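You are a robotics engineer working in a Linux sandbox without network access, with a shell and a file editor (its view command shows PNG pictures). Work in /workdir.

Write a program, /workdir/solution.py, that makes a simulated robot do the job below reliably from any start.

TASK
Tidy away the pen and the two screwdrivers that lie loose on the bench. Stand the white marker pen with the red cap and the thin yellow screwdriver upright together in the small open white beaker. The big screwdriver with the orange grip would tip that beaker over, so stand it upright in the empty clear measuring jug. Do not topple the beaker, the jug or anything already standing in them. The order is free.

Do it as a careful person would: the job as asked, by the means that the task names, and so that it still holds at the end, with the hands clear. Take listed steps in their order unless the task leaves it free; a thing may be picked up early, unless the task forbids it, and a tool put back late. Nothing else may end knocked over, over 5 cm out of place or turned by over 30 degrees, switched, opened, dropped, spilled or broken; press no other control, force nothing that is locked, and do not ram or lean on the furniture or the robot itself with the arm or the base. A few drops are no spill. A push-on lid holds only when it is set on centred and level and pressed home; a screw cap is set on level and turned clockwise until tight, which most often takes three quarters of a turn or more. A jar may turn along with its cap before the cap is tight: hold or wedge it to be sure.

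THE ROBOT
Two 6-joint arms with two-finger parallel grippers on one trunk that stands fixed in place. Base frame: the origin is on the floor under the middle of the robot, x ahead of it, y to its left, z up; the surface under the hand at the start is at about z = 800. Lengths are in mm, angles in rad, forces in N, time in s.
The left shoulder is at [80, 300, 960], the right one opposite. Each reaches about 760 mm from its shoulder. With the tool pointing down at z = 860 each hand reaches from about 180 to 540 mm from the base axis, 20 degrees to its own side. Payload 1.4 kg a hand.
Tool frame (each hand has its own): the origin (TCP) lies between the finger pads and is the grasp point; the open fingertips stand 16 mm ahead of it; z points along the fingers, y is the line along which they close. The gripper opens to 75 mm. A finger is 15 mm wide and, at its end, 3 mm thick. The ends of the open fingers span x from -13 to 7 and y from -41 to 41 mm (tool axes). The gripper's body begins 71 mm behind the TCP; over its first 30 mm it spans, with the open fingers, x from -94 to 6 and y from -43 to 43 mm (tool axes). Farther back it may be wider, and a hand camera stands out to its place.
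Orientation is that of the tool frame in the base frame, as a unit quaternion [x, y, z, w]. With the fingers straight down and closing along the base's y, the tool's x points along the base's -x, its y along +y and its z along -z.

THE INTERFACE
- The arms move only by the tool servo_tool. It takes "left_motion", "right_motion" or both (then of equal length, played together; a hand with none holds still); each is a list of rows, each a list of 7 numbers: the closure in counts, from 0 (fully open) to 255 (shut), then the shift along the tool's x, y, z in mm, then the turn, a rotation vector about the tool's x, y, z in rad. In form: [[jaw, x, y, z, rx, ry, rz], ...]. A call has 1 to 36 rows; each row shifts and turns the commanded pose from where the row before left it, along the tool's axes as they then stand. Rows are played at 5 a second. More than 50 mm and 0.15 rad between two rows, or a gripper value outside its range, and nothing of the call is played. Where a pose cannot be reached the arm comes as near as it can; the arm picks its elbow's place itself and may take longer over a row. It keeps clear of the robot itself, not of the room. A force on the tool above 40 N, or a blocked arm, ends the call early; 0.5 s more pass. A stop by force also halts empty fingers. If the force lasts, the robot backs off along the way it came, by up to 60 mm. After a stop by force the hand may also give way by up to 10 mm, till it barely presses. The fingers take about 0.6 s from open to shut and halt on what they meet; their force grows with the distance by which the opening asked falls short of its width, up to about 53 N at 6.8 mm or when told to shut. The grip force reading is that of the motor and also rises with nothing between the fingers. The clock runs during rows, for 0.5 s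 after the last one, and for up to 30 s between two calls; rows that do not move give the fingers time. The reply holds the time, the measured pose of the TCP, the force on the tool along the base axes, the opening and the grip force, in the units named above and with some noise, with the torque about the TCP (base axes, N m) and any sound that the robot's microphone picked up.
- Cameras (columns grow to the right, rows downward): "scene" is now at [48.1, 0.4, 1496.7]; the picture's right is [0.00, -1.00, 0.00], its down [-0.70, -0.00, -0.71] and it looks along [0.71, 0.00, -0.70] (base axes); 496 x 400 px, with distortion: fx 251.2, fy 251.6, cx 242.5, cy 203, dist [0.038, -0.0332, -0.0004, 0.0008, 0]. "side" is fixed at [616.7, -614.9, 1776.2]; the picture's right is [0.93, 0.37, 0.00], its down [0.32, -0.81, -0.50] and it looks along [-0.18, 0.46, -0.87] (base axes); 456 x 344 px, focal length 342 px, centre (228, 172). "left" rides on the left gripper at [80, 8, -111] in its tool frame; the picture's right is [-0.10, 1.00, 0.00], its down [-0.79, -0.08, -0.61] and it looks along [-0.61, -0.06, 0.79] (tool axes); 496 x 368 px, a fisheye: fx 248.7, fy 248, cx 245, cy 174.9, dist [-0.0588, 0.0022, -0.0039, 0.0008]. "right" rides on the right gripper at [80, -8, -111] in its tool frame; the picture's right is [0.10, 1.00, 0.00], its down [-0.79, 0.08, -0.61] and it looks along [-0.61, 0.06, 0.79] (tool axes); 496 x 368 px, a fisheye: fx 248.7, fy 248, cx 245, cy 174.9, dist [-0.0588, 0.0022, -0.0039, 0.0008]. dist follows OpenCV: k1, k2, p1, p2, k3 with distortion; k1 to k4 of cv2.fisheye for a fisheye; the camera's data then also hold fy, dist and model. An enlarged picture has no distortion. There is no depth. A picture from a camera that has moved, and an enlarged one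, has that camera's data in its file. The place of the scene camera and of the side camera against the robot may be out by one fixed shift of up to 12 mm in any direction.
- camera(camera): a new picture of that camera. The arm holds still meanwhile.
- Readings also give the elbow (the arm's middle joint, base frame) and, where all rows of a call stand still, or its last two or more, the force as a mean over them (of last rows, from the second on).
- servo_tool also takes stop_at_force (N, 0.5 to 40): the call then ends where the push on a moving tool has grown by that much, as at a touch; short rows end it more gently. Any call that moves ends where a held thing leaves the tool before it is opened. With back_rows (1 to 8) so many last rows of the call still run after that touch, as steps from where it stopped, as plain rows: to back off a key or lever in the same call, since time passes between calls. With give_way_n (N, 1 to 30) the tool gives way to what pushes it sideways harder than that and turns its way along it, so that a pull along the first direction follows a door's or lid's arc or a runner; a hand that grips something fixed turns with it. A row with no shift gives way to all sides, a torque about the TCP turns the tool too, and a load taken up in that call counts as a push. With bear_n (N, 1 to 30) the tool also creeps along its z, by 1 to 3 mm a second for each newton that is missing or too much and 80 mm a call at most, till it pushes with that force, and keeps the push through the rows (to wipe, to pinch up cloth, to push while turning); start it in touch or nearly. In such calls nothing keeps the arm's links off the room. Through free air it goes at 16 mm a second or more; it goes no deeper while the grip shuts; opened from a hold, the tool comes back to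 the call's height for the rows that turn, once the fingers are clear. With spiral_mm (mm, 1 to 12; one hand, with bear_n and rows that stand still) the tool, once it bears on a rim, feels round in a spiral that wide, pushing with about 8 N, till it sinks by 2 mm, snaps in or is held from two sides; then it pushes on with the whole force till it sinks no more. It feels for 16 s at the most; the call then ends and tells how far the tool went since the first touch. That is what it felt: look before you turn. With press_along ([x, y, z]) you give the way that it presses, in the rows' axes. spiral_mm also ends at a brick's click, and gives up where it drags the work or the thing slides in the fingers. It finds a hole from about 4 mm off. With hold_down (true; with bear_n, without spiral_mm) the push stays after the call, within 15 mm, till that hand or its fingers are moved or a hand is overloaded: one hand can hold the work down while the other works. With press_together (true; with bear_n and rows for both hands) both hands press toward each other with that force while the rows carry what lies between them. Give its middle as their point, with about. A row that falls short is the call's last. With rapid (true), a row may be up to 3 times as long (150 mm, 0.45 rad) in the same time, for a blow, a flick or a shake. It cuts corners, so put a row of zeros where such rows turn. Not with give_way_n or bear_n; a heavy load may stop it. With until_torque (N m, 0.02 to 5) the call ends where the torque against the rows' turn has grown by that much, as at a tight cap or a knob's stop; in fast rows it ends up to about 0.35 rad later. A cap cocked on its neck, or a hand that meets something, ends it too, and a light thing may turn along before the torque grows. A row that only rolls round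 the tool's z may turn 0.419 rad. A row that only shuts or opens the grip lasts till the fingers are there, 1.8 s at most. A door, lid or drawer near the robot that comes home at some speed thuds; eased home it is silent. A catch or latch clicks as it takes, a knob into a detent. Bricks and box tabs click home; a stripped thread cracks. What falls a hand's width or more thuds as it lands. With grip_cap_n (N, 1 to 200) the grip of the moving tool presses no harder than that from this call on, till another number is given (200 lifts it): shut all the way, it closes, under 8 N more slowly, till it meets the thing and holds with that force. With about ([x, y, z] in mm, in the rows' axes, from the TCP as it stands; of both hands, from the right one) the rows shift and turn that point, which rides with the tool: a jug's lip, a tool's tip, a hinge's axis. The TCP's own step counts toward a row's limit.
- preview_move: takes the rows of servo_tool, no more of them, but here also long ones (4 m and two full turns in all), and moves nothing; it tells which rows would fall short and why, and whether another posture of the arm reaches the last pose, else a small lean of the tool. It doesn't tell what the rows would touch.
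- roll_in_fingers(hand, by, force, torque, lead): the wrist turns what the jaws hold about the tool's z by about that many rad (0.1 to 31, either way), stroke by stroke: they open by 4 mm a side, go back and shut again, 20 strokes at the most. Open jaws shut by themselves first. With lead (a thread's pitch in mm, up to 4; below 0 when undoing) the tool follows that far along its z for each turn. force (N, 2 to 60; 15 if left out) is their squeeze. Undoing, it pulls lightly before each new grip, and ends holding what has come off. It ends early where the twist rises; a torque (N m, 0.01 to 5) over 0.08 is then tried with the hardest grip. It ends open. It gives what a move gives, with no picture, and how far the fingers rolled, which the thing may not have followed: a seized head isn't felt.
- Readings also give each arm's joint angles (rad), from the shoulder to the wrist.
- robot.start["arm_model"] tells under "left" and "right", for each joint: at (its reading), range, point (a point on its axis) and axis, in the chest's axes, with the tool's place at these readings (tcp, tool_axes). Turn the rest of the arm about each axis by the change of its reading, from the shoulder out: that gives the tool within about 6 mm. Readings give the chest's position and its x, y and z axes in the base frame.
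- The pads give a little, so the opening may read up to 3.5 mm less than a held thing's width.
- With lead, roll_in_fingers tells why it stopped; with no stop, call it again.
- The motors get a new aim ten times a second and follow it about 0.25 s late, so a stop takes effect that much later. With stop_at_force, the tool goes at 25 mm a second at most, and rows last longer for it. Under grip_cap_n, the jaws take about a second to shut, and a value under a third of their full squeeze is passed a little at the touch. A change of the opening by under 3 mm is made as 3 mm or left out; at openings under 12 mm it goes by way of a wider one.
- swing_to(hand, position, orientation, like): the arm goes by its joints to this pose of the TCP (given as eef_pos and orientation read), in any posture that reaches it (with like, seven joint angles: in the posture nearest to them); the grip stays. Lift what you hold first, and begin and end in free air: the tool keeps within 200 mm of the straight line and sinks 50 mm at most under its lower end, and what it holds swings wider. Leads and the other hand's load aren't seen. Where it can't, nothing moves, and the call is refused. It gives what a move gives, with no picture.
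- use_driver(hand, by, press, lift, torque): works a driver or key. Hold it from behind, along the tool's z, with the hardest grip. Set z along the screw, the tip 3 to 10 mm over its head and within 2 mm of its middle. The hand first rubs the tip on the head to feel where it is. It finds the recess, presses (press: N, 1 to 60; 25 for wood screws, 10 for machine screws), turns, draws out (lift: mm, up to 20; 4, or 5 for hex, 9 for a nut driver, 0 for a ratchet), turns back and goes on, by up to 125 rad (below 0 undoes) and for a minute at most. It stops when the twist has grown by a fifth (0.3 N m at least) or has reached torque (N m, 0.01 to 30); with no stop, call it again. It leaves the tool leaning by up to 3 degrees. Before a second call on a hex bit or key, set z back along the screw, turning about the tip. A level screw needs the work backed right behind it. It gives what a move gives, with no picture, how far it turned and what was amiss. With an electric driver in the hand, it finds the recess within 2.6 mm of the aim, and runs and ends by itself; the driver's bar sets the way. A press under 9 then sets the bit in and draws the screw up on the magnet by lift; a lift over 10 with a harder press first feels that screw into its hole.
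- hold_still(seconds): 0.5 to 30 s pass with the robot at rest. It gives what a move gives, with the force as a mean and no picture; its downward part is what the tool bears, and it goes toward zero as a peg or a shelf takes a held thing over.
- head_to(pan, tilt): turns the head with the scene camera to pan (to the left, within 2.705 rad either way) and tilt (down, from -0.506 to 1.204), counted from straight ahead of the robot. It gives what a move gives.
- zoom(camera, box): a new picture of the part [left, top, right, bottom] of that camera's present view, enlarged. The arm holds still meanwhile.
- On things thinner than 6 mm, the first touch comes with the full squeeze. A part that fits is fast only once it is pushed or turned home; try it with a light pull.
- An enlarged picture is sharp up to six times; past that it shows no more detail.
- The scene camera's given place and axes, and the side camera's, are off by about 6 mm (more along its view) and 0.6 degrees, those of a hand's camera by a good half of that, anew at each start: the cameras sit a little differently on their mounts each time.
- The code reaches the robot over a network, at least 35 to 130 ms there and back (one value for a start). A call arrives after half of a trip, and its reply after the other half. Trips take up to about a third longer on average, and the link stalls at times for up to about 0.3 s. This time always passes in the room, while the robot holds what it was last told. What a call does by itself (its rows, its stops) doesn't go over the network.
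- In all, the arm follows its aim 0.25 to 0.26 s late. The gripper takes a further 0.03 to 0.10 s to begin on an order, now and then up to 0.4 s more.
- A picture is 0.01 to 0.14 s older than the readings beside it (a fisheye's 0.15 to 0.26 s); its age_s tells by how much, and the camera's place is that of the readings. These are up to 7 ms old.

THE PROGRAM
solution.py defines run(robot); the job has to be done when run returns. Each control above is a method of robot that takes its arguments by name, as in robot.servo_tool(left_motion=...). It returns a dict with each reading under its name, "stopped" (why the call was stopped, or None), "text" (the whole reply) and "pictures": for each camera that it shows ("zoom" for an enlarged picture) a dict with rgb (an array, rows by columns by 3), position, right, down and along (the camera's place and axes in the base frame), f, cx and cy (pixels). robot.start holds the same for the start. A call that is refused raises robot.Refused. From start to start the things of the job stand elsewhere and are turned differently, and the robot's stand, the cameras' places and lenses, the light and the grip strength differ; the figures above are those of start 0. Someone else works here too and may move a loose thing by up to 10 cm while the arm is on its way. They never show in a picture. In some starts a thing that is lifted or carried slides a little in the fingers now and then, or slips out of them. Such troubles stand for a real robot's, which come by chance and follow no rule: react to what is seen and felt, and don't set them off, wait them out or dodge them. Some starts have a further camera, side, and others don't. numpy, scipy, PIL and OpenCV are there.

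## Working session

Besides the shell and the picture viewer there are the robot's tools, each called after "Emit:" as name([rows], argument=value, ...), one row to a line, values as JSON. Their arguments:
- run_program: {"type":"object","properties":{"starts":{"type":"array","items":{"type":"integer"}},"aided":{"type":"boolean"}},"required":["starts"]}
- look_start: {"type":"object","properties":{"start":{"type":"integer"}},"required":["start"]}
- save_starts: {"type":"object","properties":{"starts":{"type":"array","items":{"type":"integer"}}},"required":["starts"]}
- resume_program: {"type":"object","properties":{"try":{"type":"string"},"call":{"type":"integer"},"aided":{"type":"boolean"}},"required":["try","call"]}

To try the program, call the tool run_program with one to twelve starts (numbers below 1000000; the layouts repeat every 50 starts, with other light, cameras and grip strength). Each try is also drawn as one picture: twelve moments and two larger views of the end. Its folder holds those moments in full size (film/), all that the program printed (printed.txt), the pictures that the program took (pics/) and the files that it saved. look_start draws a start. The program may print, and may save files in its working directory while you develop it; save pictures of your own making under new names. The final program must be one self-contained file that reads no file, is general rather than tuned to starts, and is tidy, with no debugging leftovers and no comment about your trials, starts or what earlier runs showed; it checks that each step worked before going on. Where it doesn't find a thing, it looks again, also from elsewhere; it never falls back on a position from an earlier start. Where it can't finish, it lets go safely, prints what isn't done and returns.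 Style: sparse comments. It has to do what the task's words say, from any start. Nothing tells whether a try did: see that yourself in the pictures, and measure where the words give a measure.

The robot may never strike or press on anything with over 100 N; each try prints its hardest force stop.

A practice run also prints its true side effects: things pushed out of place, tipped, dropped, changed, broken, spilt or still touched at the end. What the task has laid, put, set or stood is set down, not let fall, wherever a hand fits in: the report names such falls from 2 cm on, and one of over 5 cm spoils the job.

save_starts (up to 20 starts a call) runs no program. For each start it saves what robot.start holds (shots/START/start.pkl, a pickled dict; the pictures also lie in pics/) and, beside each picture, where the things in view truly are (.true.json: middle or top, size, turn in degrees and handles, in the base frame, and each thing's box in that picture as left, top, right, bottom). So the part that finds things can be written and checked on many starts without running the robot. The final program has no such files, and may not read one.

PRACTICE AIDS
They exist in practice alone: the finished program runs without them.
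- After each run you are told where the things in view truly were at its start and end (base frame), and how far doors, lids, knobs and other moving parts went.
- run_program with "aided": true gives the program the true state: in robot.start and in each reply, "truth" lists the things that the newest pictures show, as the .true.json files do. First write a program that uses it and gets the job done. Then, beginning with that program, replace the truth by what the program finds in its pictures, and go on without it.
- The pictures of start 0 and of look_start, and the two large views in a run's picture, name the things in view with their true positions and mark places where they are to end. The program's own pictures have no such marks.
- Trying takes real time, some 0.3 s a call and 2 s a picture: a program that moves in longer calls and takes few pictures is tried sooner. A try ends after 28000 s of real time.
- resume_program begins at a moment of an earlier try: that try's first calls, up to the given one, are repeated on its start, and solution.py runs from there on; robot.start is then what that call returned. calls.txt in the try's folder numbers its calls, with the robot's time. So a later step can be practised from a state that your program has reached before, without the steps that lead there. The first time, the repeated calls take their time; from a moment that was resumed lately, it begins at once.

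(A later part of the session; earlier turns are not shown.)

```bash
cd /workdir/dev; cat p4_job.py
```

```text
# ---------------------------------------------------------------- the job

HEAD_POSES = ((0.0, 1.0), (0.5, 0.9), (-0.5, 0.9), (0.0, 0.75))
LOOKOUT_HEADINGS = (-0.5, 0.3)
LOOKOUT_JOINTS = (0.3, 1.1, 1.5, np.pi / 2, 0.0)
SURE, LIKELY = 0.55, 0.35  # qualities of a fit


class Miss(Setback):
    """Worth another go with the rod still in hand."""


class Job:
    def __init__(self, robot):
        self.robot = robot
        self.arms = {hand: Arm(robot, hand) for hand in SIDE}
        self.world = World(self.arms)
        self.scene = None
        self.head = None
        self.scene_shift = np.zeros(3)  # brings what the scene camera sees in line with one arm's readings
        self.lined_up_with = None
        self.setbacks = Counter()
        self.meant_to_stand = {}  # rods by name, counted from their vessel's foot
        self.laid_anew = Counter()

    # moving

    def go(self, arm, P, R):
        goal = inverse(arm.hand, P, R)
        if joint_margin(goal) < 0.02:
            raise Setback(f"a pose is out of the {arm.hand} arm's reach")
        held = arm.held if arm.loaded else None
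        for q in self.world.route(arm.hand, arm.q, goal, max(arm.width, arm.opening), held):
            arm.swing(q, 30 if held else 40)

    def unfold(self):
        for arm in self.arms.values():
            with suppress(Setback):
                for q in (arm.q - (0, 0.3, 0, 0, 0, 0), np.r_[arm.q[0], PARKED[1:]], PARKED):
                    arm.swing(q)
            self.park(arm)

    def park(self, arm):
        for _ in range(4):
            if arm.parked:
                return
            try:
                self.go(arm, *forward(arm.hand, PARKED)[:2])
            except Setback:
                with suppress(Setback):
                    arm.shift(50 * UP)

    # looking

    def look_from_head(self, pose):
        if pose != self.head:
            self.robot.head_to(pan=pose[0], tilt=pose[1])
            self.head, self.scene = pose, View(self.robot, "scene", self.scene_shift)
            self.world.eye = self.scene.whole.eye
        return self.scene

    def look_from_hand(self, arm):
        arm.rest()
        return View(self.robot, arm.hand)

    def views(self):
        """Ever further places to look at the bench from."""
        for pose in HEAD_POSES:
            yield self.look_from_head(pose)
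        for arm in self.arms.values():
            for heading in LOOKOUT_HEADINGS:
                with suppress(Setback):
                    self.go(arm, *forward(arm.hand, np.r_[heading, LOOKOUT_JOINTS])[:2])
                    yield self.look_from_hand(arm)
            self.park(arm)

    def line_up_scene(self, arm, by):
        by = by * (1, 1, 0)
        self.scene_shift += by
        self.world.shift(by)
        self.lined_up_with = arm

    @staticmethod
    def find_vessel(view, pictures, kind):
        found = sorted((f for p in pictures for f in search_vessel(p, kind)), key=lambda f: -f[1])
        for guess, quality in found[:3]:
            if quality > LIKELY:
                picture = view.close_up(guess.corners(), 0.4 * kind.rim_radius)
                vessel, quality = fit_vessel(picture, guess)
                if quality > SURE:
                    return replace(vessel, handle=find_handle(picture, vessel)) if kind.name == "jug" else vessel
        return None

    @staticmethod
    def find_lying(view, pictures, shape):
        found = sorted((f for p in pictures for f in search_rod(p, shape)), key=lambda f: -f[1])
        for guess, quality in found[:3]:
            if quality > LIKELY:
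                rod, quality = fit_either_way(view.close_up(guess.balls()[0], 20), guess, 6)
                if quality > SURE:
                    return rod
        return None

    def find_standing(self, view, shape):
        vessel = self.world.vessels.get(shape.goes_in)
        if vessel is None or shape.name not in self.meant_to_stand:
            return None
        picture = view.close_up(np.vstack([vessel.corners(), vessel.corners()[:8] + shape.length * UP]))
        rod, quality = fit_standing([picture], self.meant_to_stand[shape.name].moved(vessel.foot), vessel)
        return rod if quality > LIKELY and vessel.holds(rod) else None

    def survey(self):
        """Finds everything afresh, looking from elsewhere for what it misses."""
        world = self.world
        if self.lined_up_with:
            self.line_up_scene(None, -self.scene_shift)
        missing = {thing.name: thing for thing in (BEAKER, JUG, *SHAPES)}
        first_pictures = None
        for view in self.views():
            pictures = view.tiles()
            first_pictures = first_pictures or pictures
            for name, kind in list(missing.items()):
                if isinstance(kind, Vessel):
                    known, thing = world.vessels, self.find_vessel(view, pictures, kind)
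                else:
                    known, thing = world.rods, self.find_standing(view, kind) or self.find_lying(view, pictures, kind)
                if thing:
                    known[name] = thing
                    del missing[name]
            if not missing:
                break
        for arm in self.arms.values():
            self.park(arm)
        self.look_from_head(HEAD_POSES[0])
        world.keep_off = []
        for name in missing:
            world.rods.pop(name, None)
            world.vessels.pop(name, None)
        world.bench = BenchMap(first_pictures, [*world.rods.values(), *world.vessels.values()])

    def see_in_hand(self, arm):
        """Finds with the hand's camera how the rod has slid or skewed in the fingers."""
        held, picture = arm.held, self.look_from_hand(arm).whole
        if not arm.loaded:
            raise Setback(f"the {held.shape.name} is not in the fingers")
        guess, across = held.moved(arm.P, arm.R), arm.R[:, 1]
        rod, quality = fit_rod([picture], guess, held.pinch, [9 * guess.axis, 2 * across],
                               rad(4) * np.cross(guess.axis, across),
                               [(0, held.pinch - 4), (held.pinch + 4, held.shape.length)])
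        if quality > LIKELY:
            arm.held = rod.relative_to(arm.P, arm.R)

    def check_vessel(self, name, picture):
        """Brings a vessel's place up to date and raises Miss if it has moved. Tells whether it is in sight."""
        world, old = self.world, self.world.vessels[name]
        vessel, quality = fit_vessel(picture, old, 6)
        if quality < LIKELY:
            wide = self.scene.close_up(old.corners() + 100 * unit((old.corners() - old.foot) * (1, 1, 0)))
            vessel = self.find_vessel(self.scene, [wide], old)
            if vessel is None:
                return False
        by = vessel.foot - old.foot
        world.rods.update({rod.shape.name: rod.moved(by) for rod in world.standing_in(old)})
        world.vessels[name] = vessel
        if np.linalg.norm(by) > 0.6 * vessel.rim_radius:
            raise Miss(f"the {name} has moved")
        return True

    def check_vessels(self, arm):
        """Raises Miss if a vessel that this arm doesn't hide has moved."""
        for name, vessel in list(self.world.vessels.items()):
            if hidden_share(self.world.eye, vessel.corners(), *arm.balls()) < 0.2:
                self.check_vessel(name, self.scene.close_up(vessel.corners(), 20))

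    def post_lookout(self, arm):
        """Brings the free hand to where its camera sees the held rod and its vessel."""
        helper, vessel = self.arms[OTHER[arm.hand]], self.world.vessels[arm.held.shape.goes_in]
        helper.opening = FULL_OPENING
        for pose in self.world.lookouts(helper.hand, vessel, arm.held.moved(arm.P, arm.R))[:12:3]:
            with suppress(Setback):
                self.go(helper, *pose)
                if aim_camera(self.look_from_hand(helper).close_up(vessel.corners(), 35), vessel)[1] > LIKELY:
                    return

    def pictures_of(self, name, rod, helper):
        """Pictures of a vessel and a rod from the head and from the free hand, as far as they show the vessel."""
        points = np.vstack([rod.balls()[0], self.world.vessels[name].corners()])
        ahead = self.scene.close_up(points)
        if not self.check_vessel(name, ahead):
            return []
        aside, quality = aim_camera(View(self.robot, helper.hand).close_up(points, 25), self.world.vessels[name])
        return [ahead, aside] if quality > LIKELY else [ahead]

    def locate(self, arm, held, doubt):
        """Measures the held rod against its vessel, so that the errors of arms and cameras cancel.

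        Returns the rod in the tool frame as it reads, or None, and the number of views that showed it.
        """
        world, name, s = self.world, held.shape.goes_in, held.pinch
        guess = held.moved(arm.P - arm.droop * UP, arm.R)
        pictures = self.pictures_of(name, guess, self.arms[OTHER[arm.hand]])
        if not pictures:
            return None, 0
        rod, quality = fit_held(pictures, guess, s, world.vessels[name], doubt)
        if quality < LIKELY:
            return None, 0
        for other in world.standing_in(world.vessels[name]) if doubt > 8 else ():
            refit, quality = fit_standing(pictures, other, world.vessels[name])
            world.rods[other.shape.name] = refit if quality > SURE else other
        error = guess.at(s) - rod.at(s)
        self.line_up_scene(arm, error)
        arm.droop += error[2]
        return rod.moved(error).relative_to(arm.P - (arm.droop - error[2]) * UP, arm.R), len(pictures)

    # taking hold

    def choose_grasp(self, rod):
        grasp = self.world.direct_grasp(rod)
        if grasp is None or (grasp.total > 3 and self.laid_anew[rod.shape.name] < 2):
            other = self.world.turning_grasp(rod)
            if other and (grasp is None or other.total + 1 < grasp.total):
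                grasp = other
        if grasp is None:
            raise Setback(f"no way to take hold of the {rod.shape.name}")
        return grasp

    def safe_lift(self, grasp):
        """How high to come in over a rod: higher near other things while this arm's error is still unknown."""
        lift = APPROACH
        while self.lined_up_with is not self.arms[grasp.hand] and lift < 150:
            q, higher = (inverse(grasp.hand, grasp.P + h * UP, grasp.R) for h in (lift, lift + 25))
            balls = arm_balls(grasp.hand, q, grasp_opening(grasp.rod.shape))
            if self.world.gap(grasp.hand, *balls, (grasp.rod.shape.name,)) > 25 or joint_margin(higher) < 0.05:
                break
            lift += 25
        return lift

    def come_over(self, rod):
        """Brings an open hand over the rod, correcting the grasp by that hand's own camera."""
        world, name, opening = self.world, rod.shape.name, grasp_opening(rod.shape)
        grasp = self.choose_grasp(rod)
        for _ in range(7):
            arm, lift, s = self.arms[grasp.hand], self.safe_lift(grasp), grasp.held.pinch
            self.park(self.arms[OTHER[grasp.hand]])
            arm.opening = opening
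            self.go(arm, grasp.P + lift * UP, grasp.R)
            arm.settle(grasp.P + lift * UP, 2.5)
            picture = self.look_from_hand(arm).whole
            seen, quality = fit_lying(picture, grasp.rod, 13)
            elsewhere, its_quality = best_fit(search_rod(picture, grasp.rod.shape))
            if its_quality > quality + 0.1:
                seen, quality = elsewhere, its_quality
            error, askew = seen.at(s) - grasp.rod.at(s), np.arccos(min(seen.axis @ grasp.rod.axis, 1))
            if quality < SURE or np.linalg.norm(error[:2]) > 30 + 10 * self.setbacks[name] or askew > rad(15):
                raise Setback(f"the {name} is not where it was")
            self.line_up_scene(arm, error)
            world.rods[name] = seen.reversed() if seen.shape.turned else seen
            grasp = grasp.following(seen)
            if world.stance_cost(arm.hand, grasp.P, grasp.R, opening, (name,), 0.03) > grasp.cost + 2:
                grasp = self.choose_grasp(world.rods[name])
            elif lift == APPROACH and np.linalg.norm(error) < 6 and askew < rad(4):
                arm.straight(arm.aim[0] + error, grasp.R)
                self.check_vessels(arm)
                return grasp
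        raise Setback(f"the hand doesn't come to rest over the {name}")

    def pick(self, arm, grasp):
        shape, s = grasp.rod.shape, grasp.held.pinch
        if arm.descend(grasp.P) > 16:
            self.world.failed.append((shape.name, arm.hand, grasp.R))
            raise Setback(f"the fingers met something beside the {shape.name}")
        rod, quality = fit_lying(self.look_from_hand(arm).whole, grasp.rod.moved((arm.P - grasp.P) * UP), 7)
        lying = rod.relative_to(arm.P, arm.R)
        if quality < LIKELY or abs(lying.pinch - s) > 10 or abs(lying.at(s)[1]) > 10:
            raise Setback(f"the {shape.name} is not between the fingers")
        arm.set_opening(0)
        if not 1.2 * shape.radius < arm.width < 2 * shape.radius + 7:
            arm.let_go(grasp_opening(shape))
            self.world.failed.append((shape.name, arm.hand, grasp.R))
            raise Setback(f"the fingers missed the {shape.name}")
        axis = unit(lying.axis * (1, 0, 1))
        arm.held = Rod(shape, lying.at(lying.pinch) * (1, 0, 1) - lying.pinch * axis, axis)
        arm.straight(arm.P + 45 * UP, step=15)
        self.see_in_hand(arm)

    # setting down

    def lay(self, arm, P, R):
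        self.go(arm, P + 45 * UP, R)
        self.see_in_hand(arm)
        axis = R @ arm.held.axis
        arm.straight(arm.aim[0], turn_between(axis, unit(axis * (1, 1, 0))) @ R)
        arm.descend(P)
        self.world.rods[arm.held.shape.name] = arm.held.moved(arm.P, arm.R)
        arm.shift(4 * UP)
        arm.let_go(grasp_opening(arm.held.shape))

    def foot_as_read(self, arm):
        return self.world.vessels[arm.held.shape.goes_in].foot + arm.droop * UP

    def bring_over_vessel(self, arm):
        """Plans how to stand the held rod up, and brings its tip over the vessel by way of a look from close by."""
        shape = arm.held.shape
        hover = self.world.vessels[shape.goes_in].depth + HOVER + 10
        seen, arm.droop = None, 4.0
        with suppress(Miss):
            self.check_vessels(arm)
        for _ in range(4):
            placing = self.world.placing(arm.hand, seen or arm.held, arm.R if seen else None)
            if placing is None:
                raise Setback(f"no way to stand the {shape.name} up from this grasp")
            P, R = placing.pose(self.foot_as_read(arm), hover)
            if seen and angle_between(arm.R, R) < rad(20):
                self.go(arm, P, R)
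                return placing
            stand_off = P - 45 * unit(R[:, 2] * (1, 1, 0))
            self.go(arm, stand_off if joint_margin(inverse(arm.hand, stand_off, R)) > 0.05 else P, R)
            if not seen:
                self.post_lookout(arm)
            self.see_in_hand(arm)
            seen, _ = self.locate(arm, arm.held, 15)
        raise Miss(f"the {shape.name} is not seen well at the {shape.goes_in}")

    def steer(self, arm, placing, height):
        """Brings the rod onto its way into the vessel at this height. Returns the number of views that confirm it."""
        vessel = self.world.vessels[arm.held.shape.goes_in]
        inside = height < vessel.depth
        for _ in range(3 if inside else 6):
            seen, views = self.locate(arm, placing.held, 4 if inside else 8)
            if seen is None:
                break
            placing.held = seen
            P, R = placing.pose(self.foot_as_read(arm), height)
            lower_part = seen.at(np.array([0, max(vessel.depth - height, 30)]))
            off = P + lower_part @ R.T - arm.P - lower_part @ arm.R.T
            askew = angle_between(R, arm.R) > rad(4)
            if np.linalg.norm(off * (1, 1, 0.5), axis=1).max() < 1 + inside + 0.055 * vessel.rim_radius and not askew:
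                return views
            if joint_margin(inverse(arm.hand, P, R)) < 0.03:
                break
            if askew or not inside:
                arm.straight(arm.aim[0] + P - arm.P, R @ arm.R.T @ arm.aim[1], 12)
            arm.settle(P + (R - arm.R) @ lower_part.mean(0), 1.5, 3 if inside else 6)
        return 0

    def lower_in(self, arm, placing):
        """Lowers the rod in stages, each checked by sight, till its tip stands on the vessel's floor."""
        shape, vessel = arm.held.shape, self.world.vessels[arm.held.shape.goes_in]

        def down_to(height):
            return arm.descend(placing.pose(self.foot_as_read(arm), 0)[0], placing.way, height)

        if not (views := self.steer(arm, placing, vessel.depth + HOVER)):
            raise Miss(f"the {shape.name} doesn't come to rest over the {vessel.name}")
        above, height_known = arm.P, views > 1 and not vessel.clear
        try:
            for height in (0.55 * vessel.depth, 7):
                if down_to(height) > height + (4 if height_known else 14):
                    raise Miss(f"the {shape.name} met something on its way into the {vessel.name}")
                self.steer(arm, placing, height)
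            if down_to(0 if height_known else -16) > (6 if height_known else 14):
                raise Miss(f"the {shape.name} doesn't reach the floor of the {vessel.name}")
        except Setback:
            if arm.loaded:
                arm.straight(above + 15 * placing.way, step=12)
            raise

    def stand(self, arm):
        world, shape = self.world, arm.held.shape
        for goes_left in (2, 1, 0):
            try:
                placing = self.bring_over_vessel(arm)
                self.meant_to_stand[shape.name] = placing.rod
                self.lower_in(arm, placing)
                break
            except Miss:
                world.failed.append((shape.name, arm.hand, arm.R))
                if not goes_left:
                    raise
        vessel = world.vessels[shape.goes_in]
        world.rods[shape.name] = placing.rod.moved(vessel.foot)
        world.keep_off = [replace(vessel, height=shape.length + 3, rim_radius=vessel.rim_radius + 26, handle=None)]
        arm.let_go(release_opening(shape))

    def put_back(self, arm, grasp):
        for _ in range(4):
            if arm.loaded:
                with suppress(Setback):
                    return self.lay(arm, grasp.P, grasp.R)
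                with suppress(Setback):
                    arm.shift(30 * UP)

    def withdraw(self, arm):
        with suppress(Setback):
            if arm.opening == 0:
                arm.let_go(arm.width + 10)
            arm.rise(85)
        self.park(arm)

    def handle(self, rod):
        """Stands a lying rod up or, if it lies badly for that, lays it down in a better way."""
        try:
            grasp = self.come_over(rod)
            arm = self.arms[grasp.hand]
            try:
                self.pick(arm, grasp)
                if grasp.lay_at:
                    self.laid_anew[rod.shape.name] += 1
                    self.lay(arm, *grasp.lay_at)
                else:
                    self.stand(arm)
            finally:
                self.put_back(arm, grasp)
        finally:
            for arm in self.arms.values():
                if not arm.parked:
                    self.withdraw(arm)

    def left_to_do(self):
        standing = [rod.shape.name for vessel in self.world.vessels.values()
                    for rod in self.world.standing_in(vessel) if rod.shape.goes_in == vessel.name]
        return [shape for shape in SHAPES if shape.name not in standing]


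def run(robot):
    job = Job(robot)
    job.unfold()
    job.survey()
    for _ in range(18):
        ready = [shape for shape in job.left_to_do()
                 if shape.name in job.world.rods and shape.goes_in in job.world.vessels and job.setbacks[shape.name] < 5]
        if not ready:
            break
        shape = min(ready, key=lambda s: job.setbacks[s.name] // 2 + 9 * (s is THIN and PEN in ready))
        try:
            job.handle(job.world.rods[shape.name])
        except Setback as setback:
            job.setbacks[shape.name] += 1
            print(f"Setback: {setback}.")
        job.survey()
    undone = job.left_to_do()
    for shape in undone:
        print(f"Not done: the {shape.name} is not seen standing in the {shape.goes_in}.")
    if not undone:
        print("Done: the pen and the thin screwdriver stand in the beaker, the big screwdriver in the jug.")
```

```bash
cd /workdir/dev; cat p3_plan.py; cat p5_dev.py; cat build.sh; cat ob.sh; cat rep.sh
```

```text
# ---------------------------------------------------------------- planning

HOVER = 18  # of a rod's tip over the rim
APPROACH = 50  # of the hand over a lying rod


@dataclass
class Grasp:
    hand: str
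    rod: Rod
    P: np.ndarray  # with the fingertips on the bench
    R: np.ndarray
    slant: float
    cost: float
    later_cost: float = 0.0  # of standing the rod up from this grasp
    lay_at: tuple = None  # tool pose for laying the rod down again, where it can't be stood up from this grasp

    @property
    def held(self):
        return self.rod.relative_to(self.P, self.R)

    @property
    def total(self):
        return self.cost + self.later_cost

    def following(self, rod):
        """The same grasp on the rod where it has now been seen."""
        spin = turn_between(self.rod.axis, rod.axis)
        return replace(self, rod=rod, P=rod.tip + spin @ (self.P - self.rod.tip), R=spin @ self.R)


@dataclass
class Placing:
    held: Rod  # in the tool frame
    rod: Rod  # as it stands when it is let go, counted from the vessel's foot
    way: np.ndarray  # the line along which it comes down, per mm of height
    R: np.ndarray
    cost: float

    def pose(self, foot, height):
        """Tool pose with the rod's tip so high over the floor of a vessel at 'foot'."""
        R = turn_between(self.R @ self.held.axis, self.rod.axis) @ self.R
        return foot + self.rod.tip + height * self.way - R @ self.held.tip, R


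def shortfall(value, wanted):
    return max(0.0, 1 - value / wanted) ** 2


def grasp_opening(shape):
    return 2 * shape.radius + 30


def release_opening(shape):
    return min(3.7 * shape.radius + 12, FULL_OPENING)


def grasp_pose(rod, s, slant, roll):
    """Tool pose for taking a lying rod at s from its tip, with the fingertips on the bench."""
    to_tip = -unit(rod.axis * (1, 1, 0))
    R = tool_axes(to_tip, turn(roll * to_tip) @ -UP, slant)
    tips = np.array([(x, y * (rod.shape.radius + 2), 16) for x in (-6, 6) for y in (-1, 1)])
    height = BENCH - (tips @ R[2]).min()
    centre = rod.at(s)
    return centre + R[:, 2] * (height - centre[2]) / R[2, 2], R


def hidden_share(eye, points, centres, radii):
    """The share of these points that the balls hide from an eye."""
    rays = unit(points - eye)
    along = (centres - eye) @ rays.T
    off = np.sqrt(np.maximum(((centres - eye) ** 2).sum(1)[:, None] - along ** 2, 0))
    before = (along > 0) & (along < np.linalg.norm(points - eye, axis=1))
    return np.mean((before & (off < radii[:, None] + 6)).any(0))


class World:
    """What is known to be where, and the plans that follow from it."""

    def __init__(self, arms):
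        self.arms = arms
        self.rods = {}
        self.vessels = {}
        self.keep_off = []  # room for a rod that was just let go and may lean any way
        self.failed = []  # (rod's name, hand, tool axes) of what didn't work out
        self.bench = None
        self.eye = None

    def shift(self, by):
        self.rods = {name: rod.moved(by) for name, rod in self.rods.items()}
        self.vessels = {name: vessel.moved(by) for name, vessel in self.vessels.items()}
        self.bench.origin = self.bench.origin + by

    def standing_in(self, vessel):
        return [rod for rod in self.rods.values() if vessel.holds(rod)]

    def wariness(self, shape, hand, R):
        """Cost of doing much the same again as what has failed."""
        return sum(2 * np.exp(-(angle_between(R, axes) / 0.25) ** 2)
                   for *who, axes in self.failed if who == [shape.name, hand])

    def gap(self, hand, centres, radii, skip=()):
        """Least distance of these balls from the known things and from the other arm."""
        things = [t for name, t in {**self.rods, **self.vessels}.items() if name not in skip] + self.keep_off
        other, other_radii = self.arms[OTHER[hand]].balls()
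        wide = other_radii > 8
        apart = np.linalg.norm(centres[:, None] - other[wide], axis=2) - other_radii[wide] - 15
        return (np.min([apart.min(1)] + [t.distance(centres) for t in things], axis=0) - radii).min()

    def over_clutter(self, centres, radii):
        """How far these balls may reach into the unknown things that stand on the bench."""
        if self.bench is None:
            return 0.0
        near = self.bench.look_up(self.bench.to_clutter, centres) < radii + 8
        return np.max(BENCH + 55 - (centres[:, 2] - radii)[near], initial=0.0)

    def stance_cost(self, hand, P, R, opening, skip, least_margin=0.07):
        """Cost of having the hand at a lying rod, and of the way down to it; inf where it can't be."""
        low, high = inverse(hand, P - 6 * UP, R), inverse(hand, P + APPROACH * UP, R)
        margin = min(joint_margin(low), joint_margin(high))
        if margin < least_margin:
            return np.inf
        centres, radii = arm_balls(hand, low, opening)
        gap = min(self.gap(hand, centres + lift * UP, radii, skip) for lift in (6, 30, APPROACH))
        body = np.linalg.norm(centres - P, axis=1) > 70
        floor = (centres[body, 2] + 6 - radii[body]).min() - BENCH
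        if gap < 2 or floor < 6:
            return np.inf
        return (2 * shortfall(margin, 0.25) + 5 * shortfall(gap, 20) + 2 * shortfall(floor, 22)
                + self.over_clutter(centres[body] + 6 * UP, radii[body]) / 15
                + self.over_clutter(centres[~body] + 6 * UP, radii[~body]) / 40)

    def grasps(self, rod, s, slants, rolls=(0, 6, -6, 12, -12, 18, -18, 25, -25)):
        found = []
        for hand in SIDE:
            for slant in rad(slants):
                for roll in rolls:
                    P, R = grasp_pose(rod, s, slant, rad(roll))
                    cost = self.stance_cost(hand, P, R, grasp_opening(rod.shape), (rod.shape.name,))
                    cost += (roll / (6 + 1.2 * rod.shape.radius)) ** 2 + self.wariness(rod.shape, hand, R)
                    if cost < np.inf:
                        found.append(Grasp(hand, rod, P, R, slant, cost))
        return sorted(found, key=lambda g: g.cost)

    def stands(self, shape):
        """Ways for a rod to stand in its vessel, leaning almost on the rim, each with its cost and its way in."""
        vessel = self.vessels[shape.goes_in]
        reach = vessel.rim_radius - vessel.wall - vessel.leeway - shape.radius_at(vessel.depth)
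        mates = [rod for rod in self.rods.values() if rod.shape.goes_in == vessel.name and rod.shape.name != shape.name]
        company = [rod for rod in mates if vessel.holds(rod)]
        out_of_the_way = [level(-np.sign(rod.tip[1]) * rad(60)) for rod in mates if not vessel.holds(rod)]

        def apart(points):
            return np.min([np.full(len(points), np.inf)] + [rod.distance(points) for rod in company], axis=0)

        compass = level(rad(np.arange(0, 360, 30)))
        spots = np.vstack([np.zeros(3)] + [r * compass for r in (4, 8, 11, 14)])
        mouth = vessel.rim + spots
        entry = mouth[np.argmax(np.minimum(vessel.room(mouth), apart(mouth)))]
        spots = spots[vessel.room(vessel.foot + spots) > shape.radius_at(3)]
        found = []
        for toward in compass if vessel.handle is None else compass[compass @ vessel.handle > -0.8]:
            options, own_spot = [], (reach - vessel.depth * np.tan(rad(vessel.lean))) * toward
            for tip in vessel.foot + vessel.floor * UP + (spots if company else [own_spot]):
                rod, way = Rod(shape, tip, unit(vessel.rim + reach * toward - tip)), (entry - tip) / vessel.depth
                centres, radii = rod.balls()
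                free = min((apart(centres + h * way) - radii).min() for h in (0, 20, 40, 60))
                outward = np.degrees(np.arctan2(rod.axis @ toward, rod.axis[2]))
                lean = np.degrees(np.arccos(rod.axis[2]))
                if not company:
                    options.append((sum(2 * (1 - toward @ away) for away in out_of_the_way), rod, way))
                elif free > -4 and lean < 24:
                    cost = 5 * shortfall(free, 8) + 0.5 * ((outward - 10) / 8) ** 2 + ((lean - outward) / 12) ** 2
                    options.append((cost, rod, way))
            if options:
                found.append(min(options, key=lambda option: option[0]))
        return sorted(found, key=lambda option: option[0])

    def placing(self, hand, held, like=None):
        """The best way to stand a held rod (given in the tool frame) in its vessel, or None.

        Tool axes near to 'like' are preferred.
        """
        shape = held.shape
        vessel = self.vessels[shape.goes_in]
        own = tool_axes(-held.axis, UP, 0)
        best = None
        for stand_cost, rod, way in self.stands(shape):
            hover = (vessel.depth + HOVER) * way
            for heading in rad(np.arange(-120, 121, 12)):
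                R = tool_axes(-rod.axis, level(heading), 0) @ own.T
                P = rod.tip - R @ held.tip
                low, high = inverse(hand, P, R), inverse(hand, P + hover + 12 * UP, R)
                margin = min(joint_margin(low), joint_margin(high))
                if margin < 0.1:
                    continue
                cost = stand_cost + 2 * shortfall(margin, 0.4) + 1.2 * (1 - unit(rod.axis[:2]) @ level(heading)[:2])
                cost += self.wariness(shape, hand, R) + (0 if like is None else 1.5 * angle_between(like, R))
                if best and cost > best.cost:
                    continue
                centres, radii = arm_balls(hand, low, release_opening(shape))
                shut = arm_balls(hand, low, 2 * shape.radius)[0]
                swept = [shut + h * way for h in (0, 20, 45)] + [centres + h * UP for h in (0, 25)]
                gap = self.gap(hand, np.vstack(swept), np.tile(radii, len(swept)), (shape.name,))
                floor = (centres[:, 2] - radii).min() - BENCH
                if gap < 4 or floor < 8:
                    continue
                hidden = max(hidden_share(self.eye, points, centres + hover, radii)
                             for points in (rod.at(np.linspace(0, shape.grip - 25, 8)) + hover, vessel.corners()))
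                cost += (5 * shortfall(gap, 18) + 2 * shortfall(floor, 35) + self.over_clutter(centres, radii) / 15
                         + 2 * hidden + 6 * hidden ** 2)
                if not best or cost < best.cost:
                    best = Placing(held, rod.moved(-vessel.foot), way, R, cost)
        return best

    def lookouts(self, hand, vessel, rod):
        """Tool poses, best first, from which a hand's camera sees a vessel and a rod from another side than the head."""
        points = np.vstack([vessel.corners(), rod.at(np.linspace(0, rod.shape.grip - 25, 12))])
        others = [self.arms[OTHER[hand]]] + [thing for thing in self.vessels.values() if thing is not vessel]
        in_the_way = [np.concatenate(part) for part in zip(*(thing.balls() for thing in others))]
        found = []
        for heading, slope, distance in product(-SIDE[hand] * rad(np.arange(20, 111, 10)), rad([15, 25, 35, 45]),
                                                np.array([250, 320]) + vessel.height):
            ray = np.cos(slope) * level(heading) - np.sin(slope) * UP
            eye = vessel.rim - distance * ray
            R = tool_axes(-UP, level(heading), np.arcsin(unit(eye - vessel.foot)[2]) + rad(12))
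            P = eye - R @ HAND_CAMERA
            q = inverse(hand, P, R)
            if joint_margin(q) < 0.1:
                continue
            centres, radii = arm_balls(hand, q, FULL_OPENING)
            gap = min(self.gap(hand, centres, radii), (centres[:, 2] - radii).min() - BENCH - 50)
            if gap > 35:
                cost = 3 * hidden_share(eye, points, *in_the_way) + 2 * shortfall(gap, 90) + distance / 1000
                found.append((cost + 2 * (ray @ unit(vessel.rim - self.eye)) ** 2, P, R))
        return [pose for _, *pose in sorted(found, key=lambda f: f[0])]

    def direct_grasp(self, rod):
        """The best grasp from which the rod can be stood in its vessel, or None."""
        best = None
        for way in [rod, rod.reversed()] if rod.shape.either_end else [rod]:
            tried = set()
            for grasp in self.grasps(way, way.shape.grip, (5, 12, 19, 26)):
                if (grasp.hand, grasp.slant) in tried or (best and grasp.cost > best.total):
                    continue
                tried.add((grasp.hand, grasp.slant))
                if placing := self.placing(grasp.hand, grasp.held):
                    grasp.later_cost = placing.cost + 0.5 * way.shape.turned
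                    best = grasp if not best or grasp.total < best.total else best
        return best

    def places_to_lay(self, rod, pivot):
        """Free places on the bench from which the rod can be stood up, best first, as (cost, offset, spin)."""
        shape = rod.shape
        placings = {hand: [self.placing(hand, rod.relative_to(*grasp_pose(rod, shape.grip, rad(slant), 0)))
                           for slant in (5, 19)] for hand in SIDE}
        later = {hand: min((p.cost for p in found if p), default=np.inf) for hand, found in placings.items()}
        places = []
        for shift in [np.array([x, y, 0.0]) for x in range(-160, 161, 40) for y in range(-320, 321, 40)]:
            for yaw in rad(np.arange(-180, 180, 20)):
                spin = turn(yaw * UP)
                offset = pivot + shift - spin @ pivot
                laid = rod.moved(offset, spin)
                centres, radii = laid.balls()
                bare = np.min(self.bench.look_up(self.bench.to_anything, centres) - radii)
                for hand in SIDE if bare > 20 else ():
                    margin = joint_margin(inverse(hand, *grasp_pose(laid, shape.grip, rad(12), 0)))
                    if margin > 0.12 and (room := min(bare, self.gap(hand, centres, radii, (shape.name,)))) > 20:
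                        cost = 6 * shortfall(room, 75) + 2 * shortfall(margin, 0.35) + np.linalg.norm(shift) / 250
                        places.append((later[hand], cost + 0.05 * abs(yaw), offset, spin))
        return [place[1:] for place in sorted(places, key=lambda p: p[0] + p[1]) if place[0] < np.inf]

    def turning_grasp(self, rod):
        """A grasp that lays the rod down again where it can be taken for standing it up, or None."""
        shape = rod.shape
        s = shape.grip - 0.13 * shape.length
        slants = (-20, -10, 0, 10, 20, 30)
        grasps = [replace(g, cost=g.cost + 2 * g.slant ** 2)
                  for g in self.grasps(rod, s, slants) + self.grasps(rod.reversed(), shape.length - s, slants)]
        grasps = [g for hand in SIDE for g in sorted((g for g in grasps if g.hand == hand), key=lambda g: g.cost)[:9]]
        best, checks = None, 0
        for cost, offset, spin in self.places_to_lay(rod, rod.at(s)) if grasps else ():
            options = [replace(g, lay_at=(offset + spin @ g.P, spin @ g.R)) for g in grasps]
            for g in options:
                g.later_cost = cost + self.stance_cost(g.hand, *g.lay_at, grasp_opening(shape), (shape.name,))
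            grasp = min(options, key=lambda g: g.total)
            if grasp.total < (best.total if best else np.inf):
                checks += 1
                if after := self.direct_grasp(rod.moved(offset, spin)):
                    grasp.later_cost += after.total
                    best = grasp if not best or grasp.total < best.total else best
            if checks > (5 if best else 20):
                break
        return best

    def route(self, hand, start, goal, opening, held=None):
        """Joint-space waypoints from start to goal that keep the arm and its load clear."""
        skip = (held.shape.name,) if held else ()

        def gap_at(q):
            centres, radii = arm_balls(hand, q, opening)
            if held:
                more, more_radii = held.moved(*forward(hand, q)[:2]).balls()
                centres, radii = np.vstack([centres, more]), np.r_[radii, more_radii]
            return min(self.gap(hand, centres, radii, skip), (centres[:, 2] - radii).min() - BENCH - 10,
                       30 - self.over_clutter(centres, radii) / 2)

        ends = [(q, gap_at(q)) for q in (start, goal)]

        def lack(stops, bearable):
            """By how much the way misses the gap that is wanted, which grows from either end."""
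            worst = 0.0
            for a, b in zip(stops, stops[1:]):
                for q in np.linspace(a, b, int(np.abs(b - a).max() / 0.04) + 2):
                    wanted = min(22, *(gap - 3 + 50 * np.abs(q - end).max() for end, gap in ends))
                    gap = gap_at(q)
                    worst = max(worst, wanted - gap, np.inf if gap < min(wanted - 2, 4) else 0)
                    if worst >= bearable:
                        return worst
            return worst

        def detours():
            yield []
            for by in (0.12, 0.25, 0.4, 0.6, 0.85):
                a, b = (q + by * np.array([0, -0.6, -0.4, 0.3, 0, 0]) for q in (start, goal))
                yield from ([(a + b) / 2], [a], [b], [a, b], [a, np.r_[a[0], b[1:]], b], [a, np.r_[b[0], a[1:]], b])
            rng = np.random.default_rng(0)
            for spread in np.linspace(0.1, 0.5, 120):
                yield [q + spread * (rng.normal(size=6) * 0.6 - (0, 0.5, 0.3, 0, 0, 0)) for q in (start, goal)]

        best, least = None, np.inf
        for via in detours():
            stops = [start, *(np.clip(q, JOINT_MIN + 0.08, JOINT_MAX - 0.08) for q in via), goal]
            if (worst := lack(stops, least)) < least:
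                best, least = stops[1:], worst
                if least < 3:
                    break
        if best is None:
            raise Setback(f"no clear way for the {hand} arm")
        return best


# ======== dev only
import pickle, sys, time, traceback
_out = open('out.txt', 'w', buffering=1)
_LOG = []; _T = {}; _S = dict(t=0.0, robot=None, job=None, calls=0)
_N = {'marker pen': 'marker pen', 'thin screwdriver': 'precision driver', 'big screwdriver': 'cross screwdriver', 'beaker': 'concentrate beaker', 'jug': 'measuring jug'}
np.set_printoptions(precision=1, suppress=True, linewidth=200)
_print = print
def log(*a): _print(f"[{_S['t']:6.1f} #{_S['calls']}]", *a, file=_out)
def print(*a): log('PRINT', *a); _print(*a)
class _Robot:
    def __init__(s, r): s.r = r; s.start = r.start; s.Refused = r.Refused
    def __getattr__(s, n):
        f = getattr(s.r, n)
        def g(**k):
            rep = f(**k); _S['calls'] += 1; _S['t'] = rep.get('time', _S['t'])
            for t in rep.get('truth') or []: _T[t['name']] = t
            if rep.get('stopped'): log('STOP', rep['stopped'])
            return rep
        return g
def _small(p):
    d = dict(p.data); d['rgb'] = cv2.imencode('.jpg', d['rgb'], [cv2.IMWRITE_JPEG_QUALITY, 97, cv2.IMWRITE_JPEG_SAMPLING_FACTOR, cv2.IMWRITE_JPEG_SAMPLING_FACTOR_444])[1]; d['position'] = p.eye; d['right'], d['down'], d['along'] = p.axes; return d
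def _who():
    names = [f.name for f in traceback.extract_stack()]
    return None if any(n.startswith('search_') for n in names) else [n for n in names if n in vars(Job) or n in ('fit_standing',)][-1]
_fr, _fv = fit_rod, fit_vessel
def _pack(r): return (r.shape.name, r.shape.turned, r.tip, r.axis)
def fit_rod(pictures, guess, pivot, *a, **k):
    r, q = _fr(pictures, guess, pivot, *a, **k); w = _who()
    if w:
        t = _T.get(_N[r.shape.name]); c = r.at(r.shape.length / 2 - 6 * (r.shape.name == BIG.name) * (-1 if r.shape.turned else 1)); e = ''
        if t: e = f"err {c - t['centre']}"
        if t and w == 'locate':
            v = _S['job'].world.vessels[r.shape.goes_in]; tv = _T[_N[v.name]]
            e = f"relerr {c - t['centre'] - (v.foot - tv['centre'] + (14 * level(rad(tv['yaw'])) if v.name == 'jug' else 0)) * (1, 1, 0)} tip {r.tip - v.foot} ax {np.round(r.axis[:2], 2).tolist()} views {len(pictures)}"
        log('   ', w, r.shape.name, f'q {q:.2f}', 'd', r.at(pivot) - guess.at(pivot), f'ang {np.degrees(np.arccos(min(1, r.axis @ guess.axis))):.1f}', e, f'#{len(_LOG)}')
        _LOG.append(dict(tag=w, pic=_small(pictures[0]), more=[_small(p) for p in pictures[1:]], guess=_pack(guess), fit=_pack(r), q=q, pivot=pivot, truth=dict(_T), t=_S['t'], arms={h: (a.P, a.R, a.width) for h, a in _S['job'].arms.items()},
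                         vessels={n: (n, v.foot, v.handle) for n, v in _S['job'].world.vessels.items()}))
    return r, q
_ac = aim_camera
def aim_camera(picture, vessel):
    p, q = _ac(picture, vessel)
    log('    aim_camera', vessel.name, f'q {q:.2f}', 'turn', np.degrees(Rotation.from_matrix(picture.axes.T @ p.axes).as_rotvec()), f'range {np.linalg.norm(p.eye - picture.eye):.1f}', f'#{len(_LOG)}')
    _LOG.append(dict(tag='aim_camera', pic=_small(p), raw=(picture.eye, picture.axes), vessel=(vessel.name, vessel.foot, vessel.handle), q=q, truth=dict(_T), t=_S['t']))
    return p, q
def fit_vessel(picture, guess, *a, **k):
    v, q = _fv(picture, guess, *a, **k); w = _who()
    if w:
        t = _T.get(_N[v.name]); e = ''
        if t: e = 'err ' + str((v.foot - t['centre'] + (14 * level(rad(t['yaw'])) if v.name == 'jug' else 0))[:2])
        log('   ', w, v.name, f'q {q:.2f}', 'd', v.foot - guess.foot, 'at', v.foot, e, f'#{len(_LOG)}')
        _LOG.append(dict(tag=w, pic=_small(picture), vessel=(v.name, v.foot, v.handle), q=q, truth=dict(_T), t=_S['t']))
    return v, q
def _trace(cls, name, show=None):
    f = getattr(cls, name)
    def g(self, *a, **k):
        t0 = time.process_time()
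        try: r = f(self, *a, **k)
        except Setback as e: log(name, 'SETBACK', e); raise
        log(name, show(self, r, *a) if show else '', f'({time.process_time() - t0:.1f}s)'); return r
    setattr(cls, name, g)
_trace(Job, 'choose_grasp', lambda s, g, rod: f'{rod.shape.name} {g.hand} turned={g.rod.shape.turned} slant {np.degrees(g.slant):.0f} cost {g.cost:.2f} later {g.later_cost:.2f} lay {g.lay_at[0] if g.lay_at else None}')
_trace(World, 'placing', None) if 0 else None
_trace(Job, 'survey', lambda s, r: f'left {[x.name for x in s.left_to_do()]} shift {s.scene_shift}')
_trace(Job, 'pick', lambda s, _, arm, g: f'pinch {arm.held.pinch:.1f} at {arm.held.at(arm.held.pinch)} axis {np.round(arm.held.axis, 2).tolist()} w {arm.width}')
_trace(Job, 'steer', lambda s, n, arm, p, h: f'{h:.0f} views {n} droop {arm.droop:.1f}')
_trace(Job, 'bring_over_vessel', lambda s, p, arm: f'pinch {arm.held.pinch:.1f} droop {arm.droop:.1f} cost {p.cost:.2f} spot {p.rod.tip} axis {np.round(p.rod.axis, 2).tolist()} way {np.round(p.way, 2).tolist()} z {np.round(arm.R[:, 2], 2).tolist()} shift {s.scene_shift}')
_trace(Arm, 'descend', lambda s, h, P, *a: f'height {h:.1f} off {s.P - P} lag {s.aim[0] - s.P}')
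_trace(Arm, 'set_opening', lambda s, _, o: f'{o:.0f} -> width {s.width}')
_trace(Job, 'withdraw', lambda s, _, arm: f'{arm.hand} parked {arm.parked}')
_li = Job.lower_in
def _l(self, arm, placing):
    _li(self, arm, placing); keep = copy(self.world.vessels), copy(self.world.rods)
    if _T: self.locate(arm, placing.held, 4)
Job.lower_in = _l
for _n in ('come_over', 'lay', 'lower_in', 'stand'): _trace(Job, _n)
_init = Job.__init__
def _i(self, robot): _init(self, robot); _S['job'] = self
Job.__init__ = _i
_bm = BenchMap.__init__
def _b(self, pictures, things):
    _bm(self, pictures, things)
    _LOG.append(dict(tag='map', pics=[_small(p) for p in pictures], t=_S['t'], things=[_pack(t) if isinstance(t, Rod) else (t.name, t.foot, t.handle) for t in things], truth=dict(_T)))
BenchMap.__init__ = _b
_run = run
def run(robot):
    try: _run(_Robot(robot))
    except Exception: log('CRASH', traceback.format_exc()); _print('CRASH')
    finally: pickle.dump(_LOG, open('log.pkl', 'wb'))
#!/bin/bash
cd /workdir/dev
if [ "$1" = final ]; then cat p1_geom.py p2_see.py p3_plan.py p4_job.py > ../solution.py; else cat p1_geom.py p2_see.py p3_plan.py p4_job.py p5_dev.py > ../solution.py; fi
python -m py_compile ../solution.py && python -m pyflakes ../solution.py 2>/dev/null; wc -l ../solution.py
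#!/bin/bash
# ob.sh 017_start9 [from] [to]: log without survey fits
grep -vE "find_vessel|find_lying|fit_standing|withdraw|PRINT" /workdir/runs/$1/out.txt | sed -e 's/  */ /g' -e 's/screwdriver//g' -e 's/dtip \[[^]]*\]//' | sed -n "${2:-1},${3:-400}p" | cut -c1-${4:-190}
#!/bin/bash
# brief report of dev logs: rep.sh 009
for d in /workdir/runs/$1*; do echo "== $d"; grep -E "SETBACK|CRASH|Error|STOP|choose_grasp|bring_over|steer|descend|PRINT|^  File" $d/out.txt | cut -c1-${2:-170}; done
```

```bash
cd /workdir/dev; ./ob.sh 020_start3 0 400 220 | head -220; ls ../runs/020_start3
```

```text
calls.txt
film
film.png
log.pkl
out.txt
pics
printed.txt
solution.pysed: -e expression #1, char 6: invalid usage of line address 0
```

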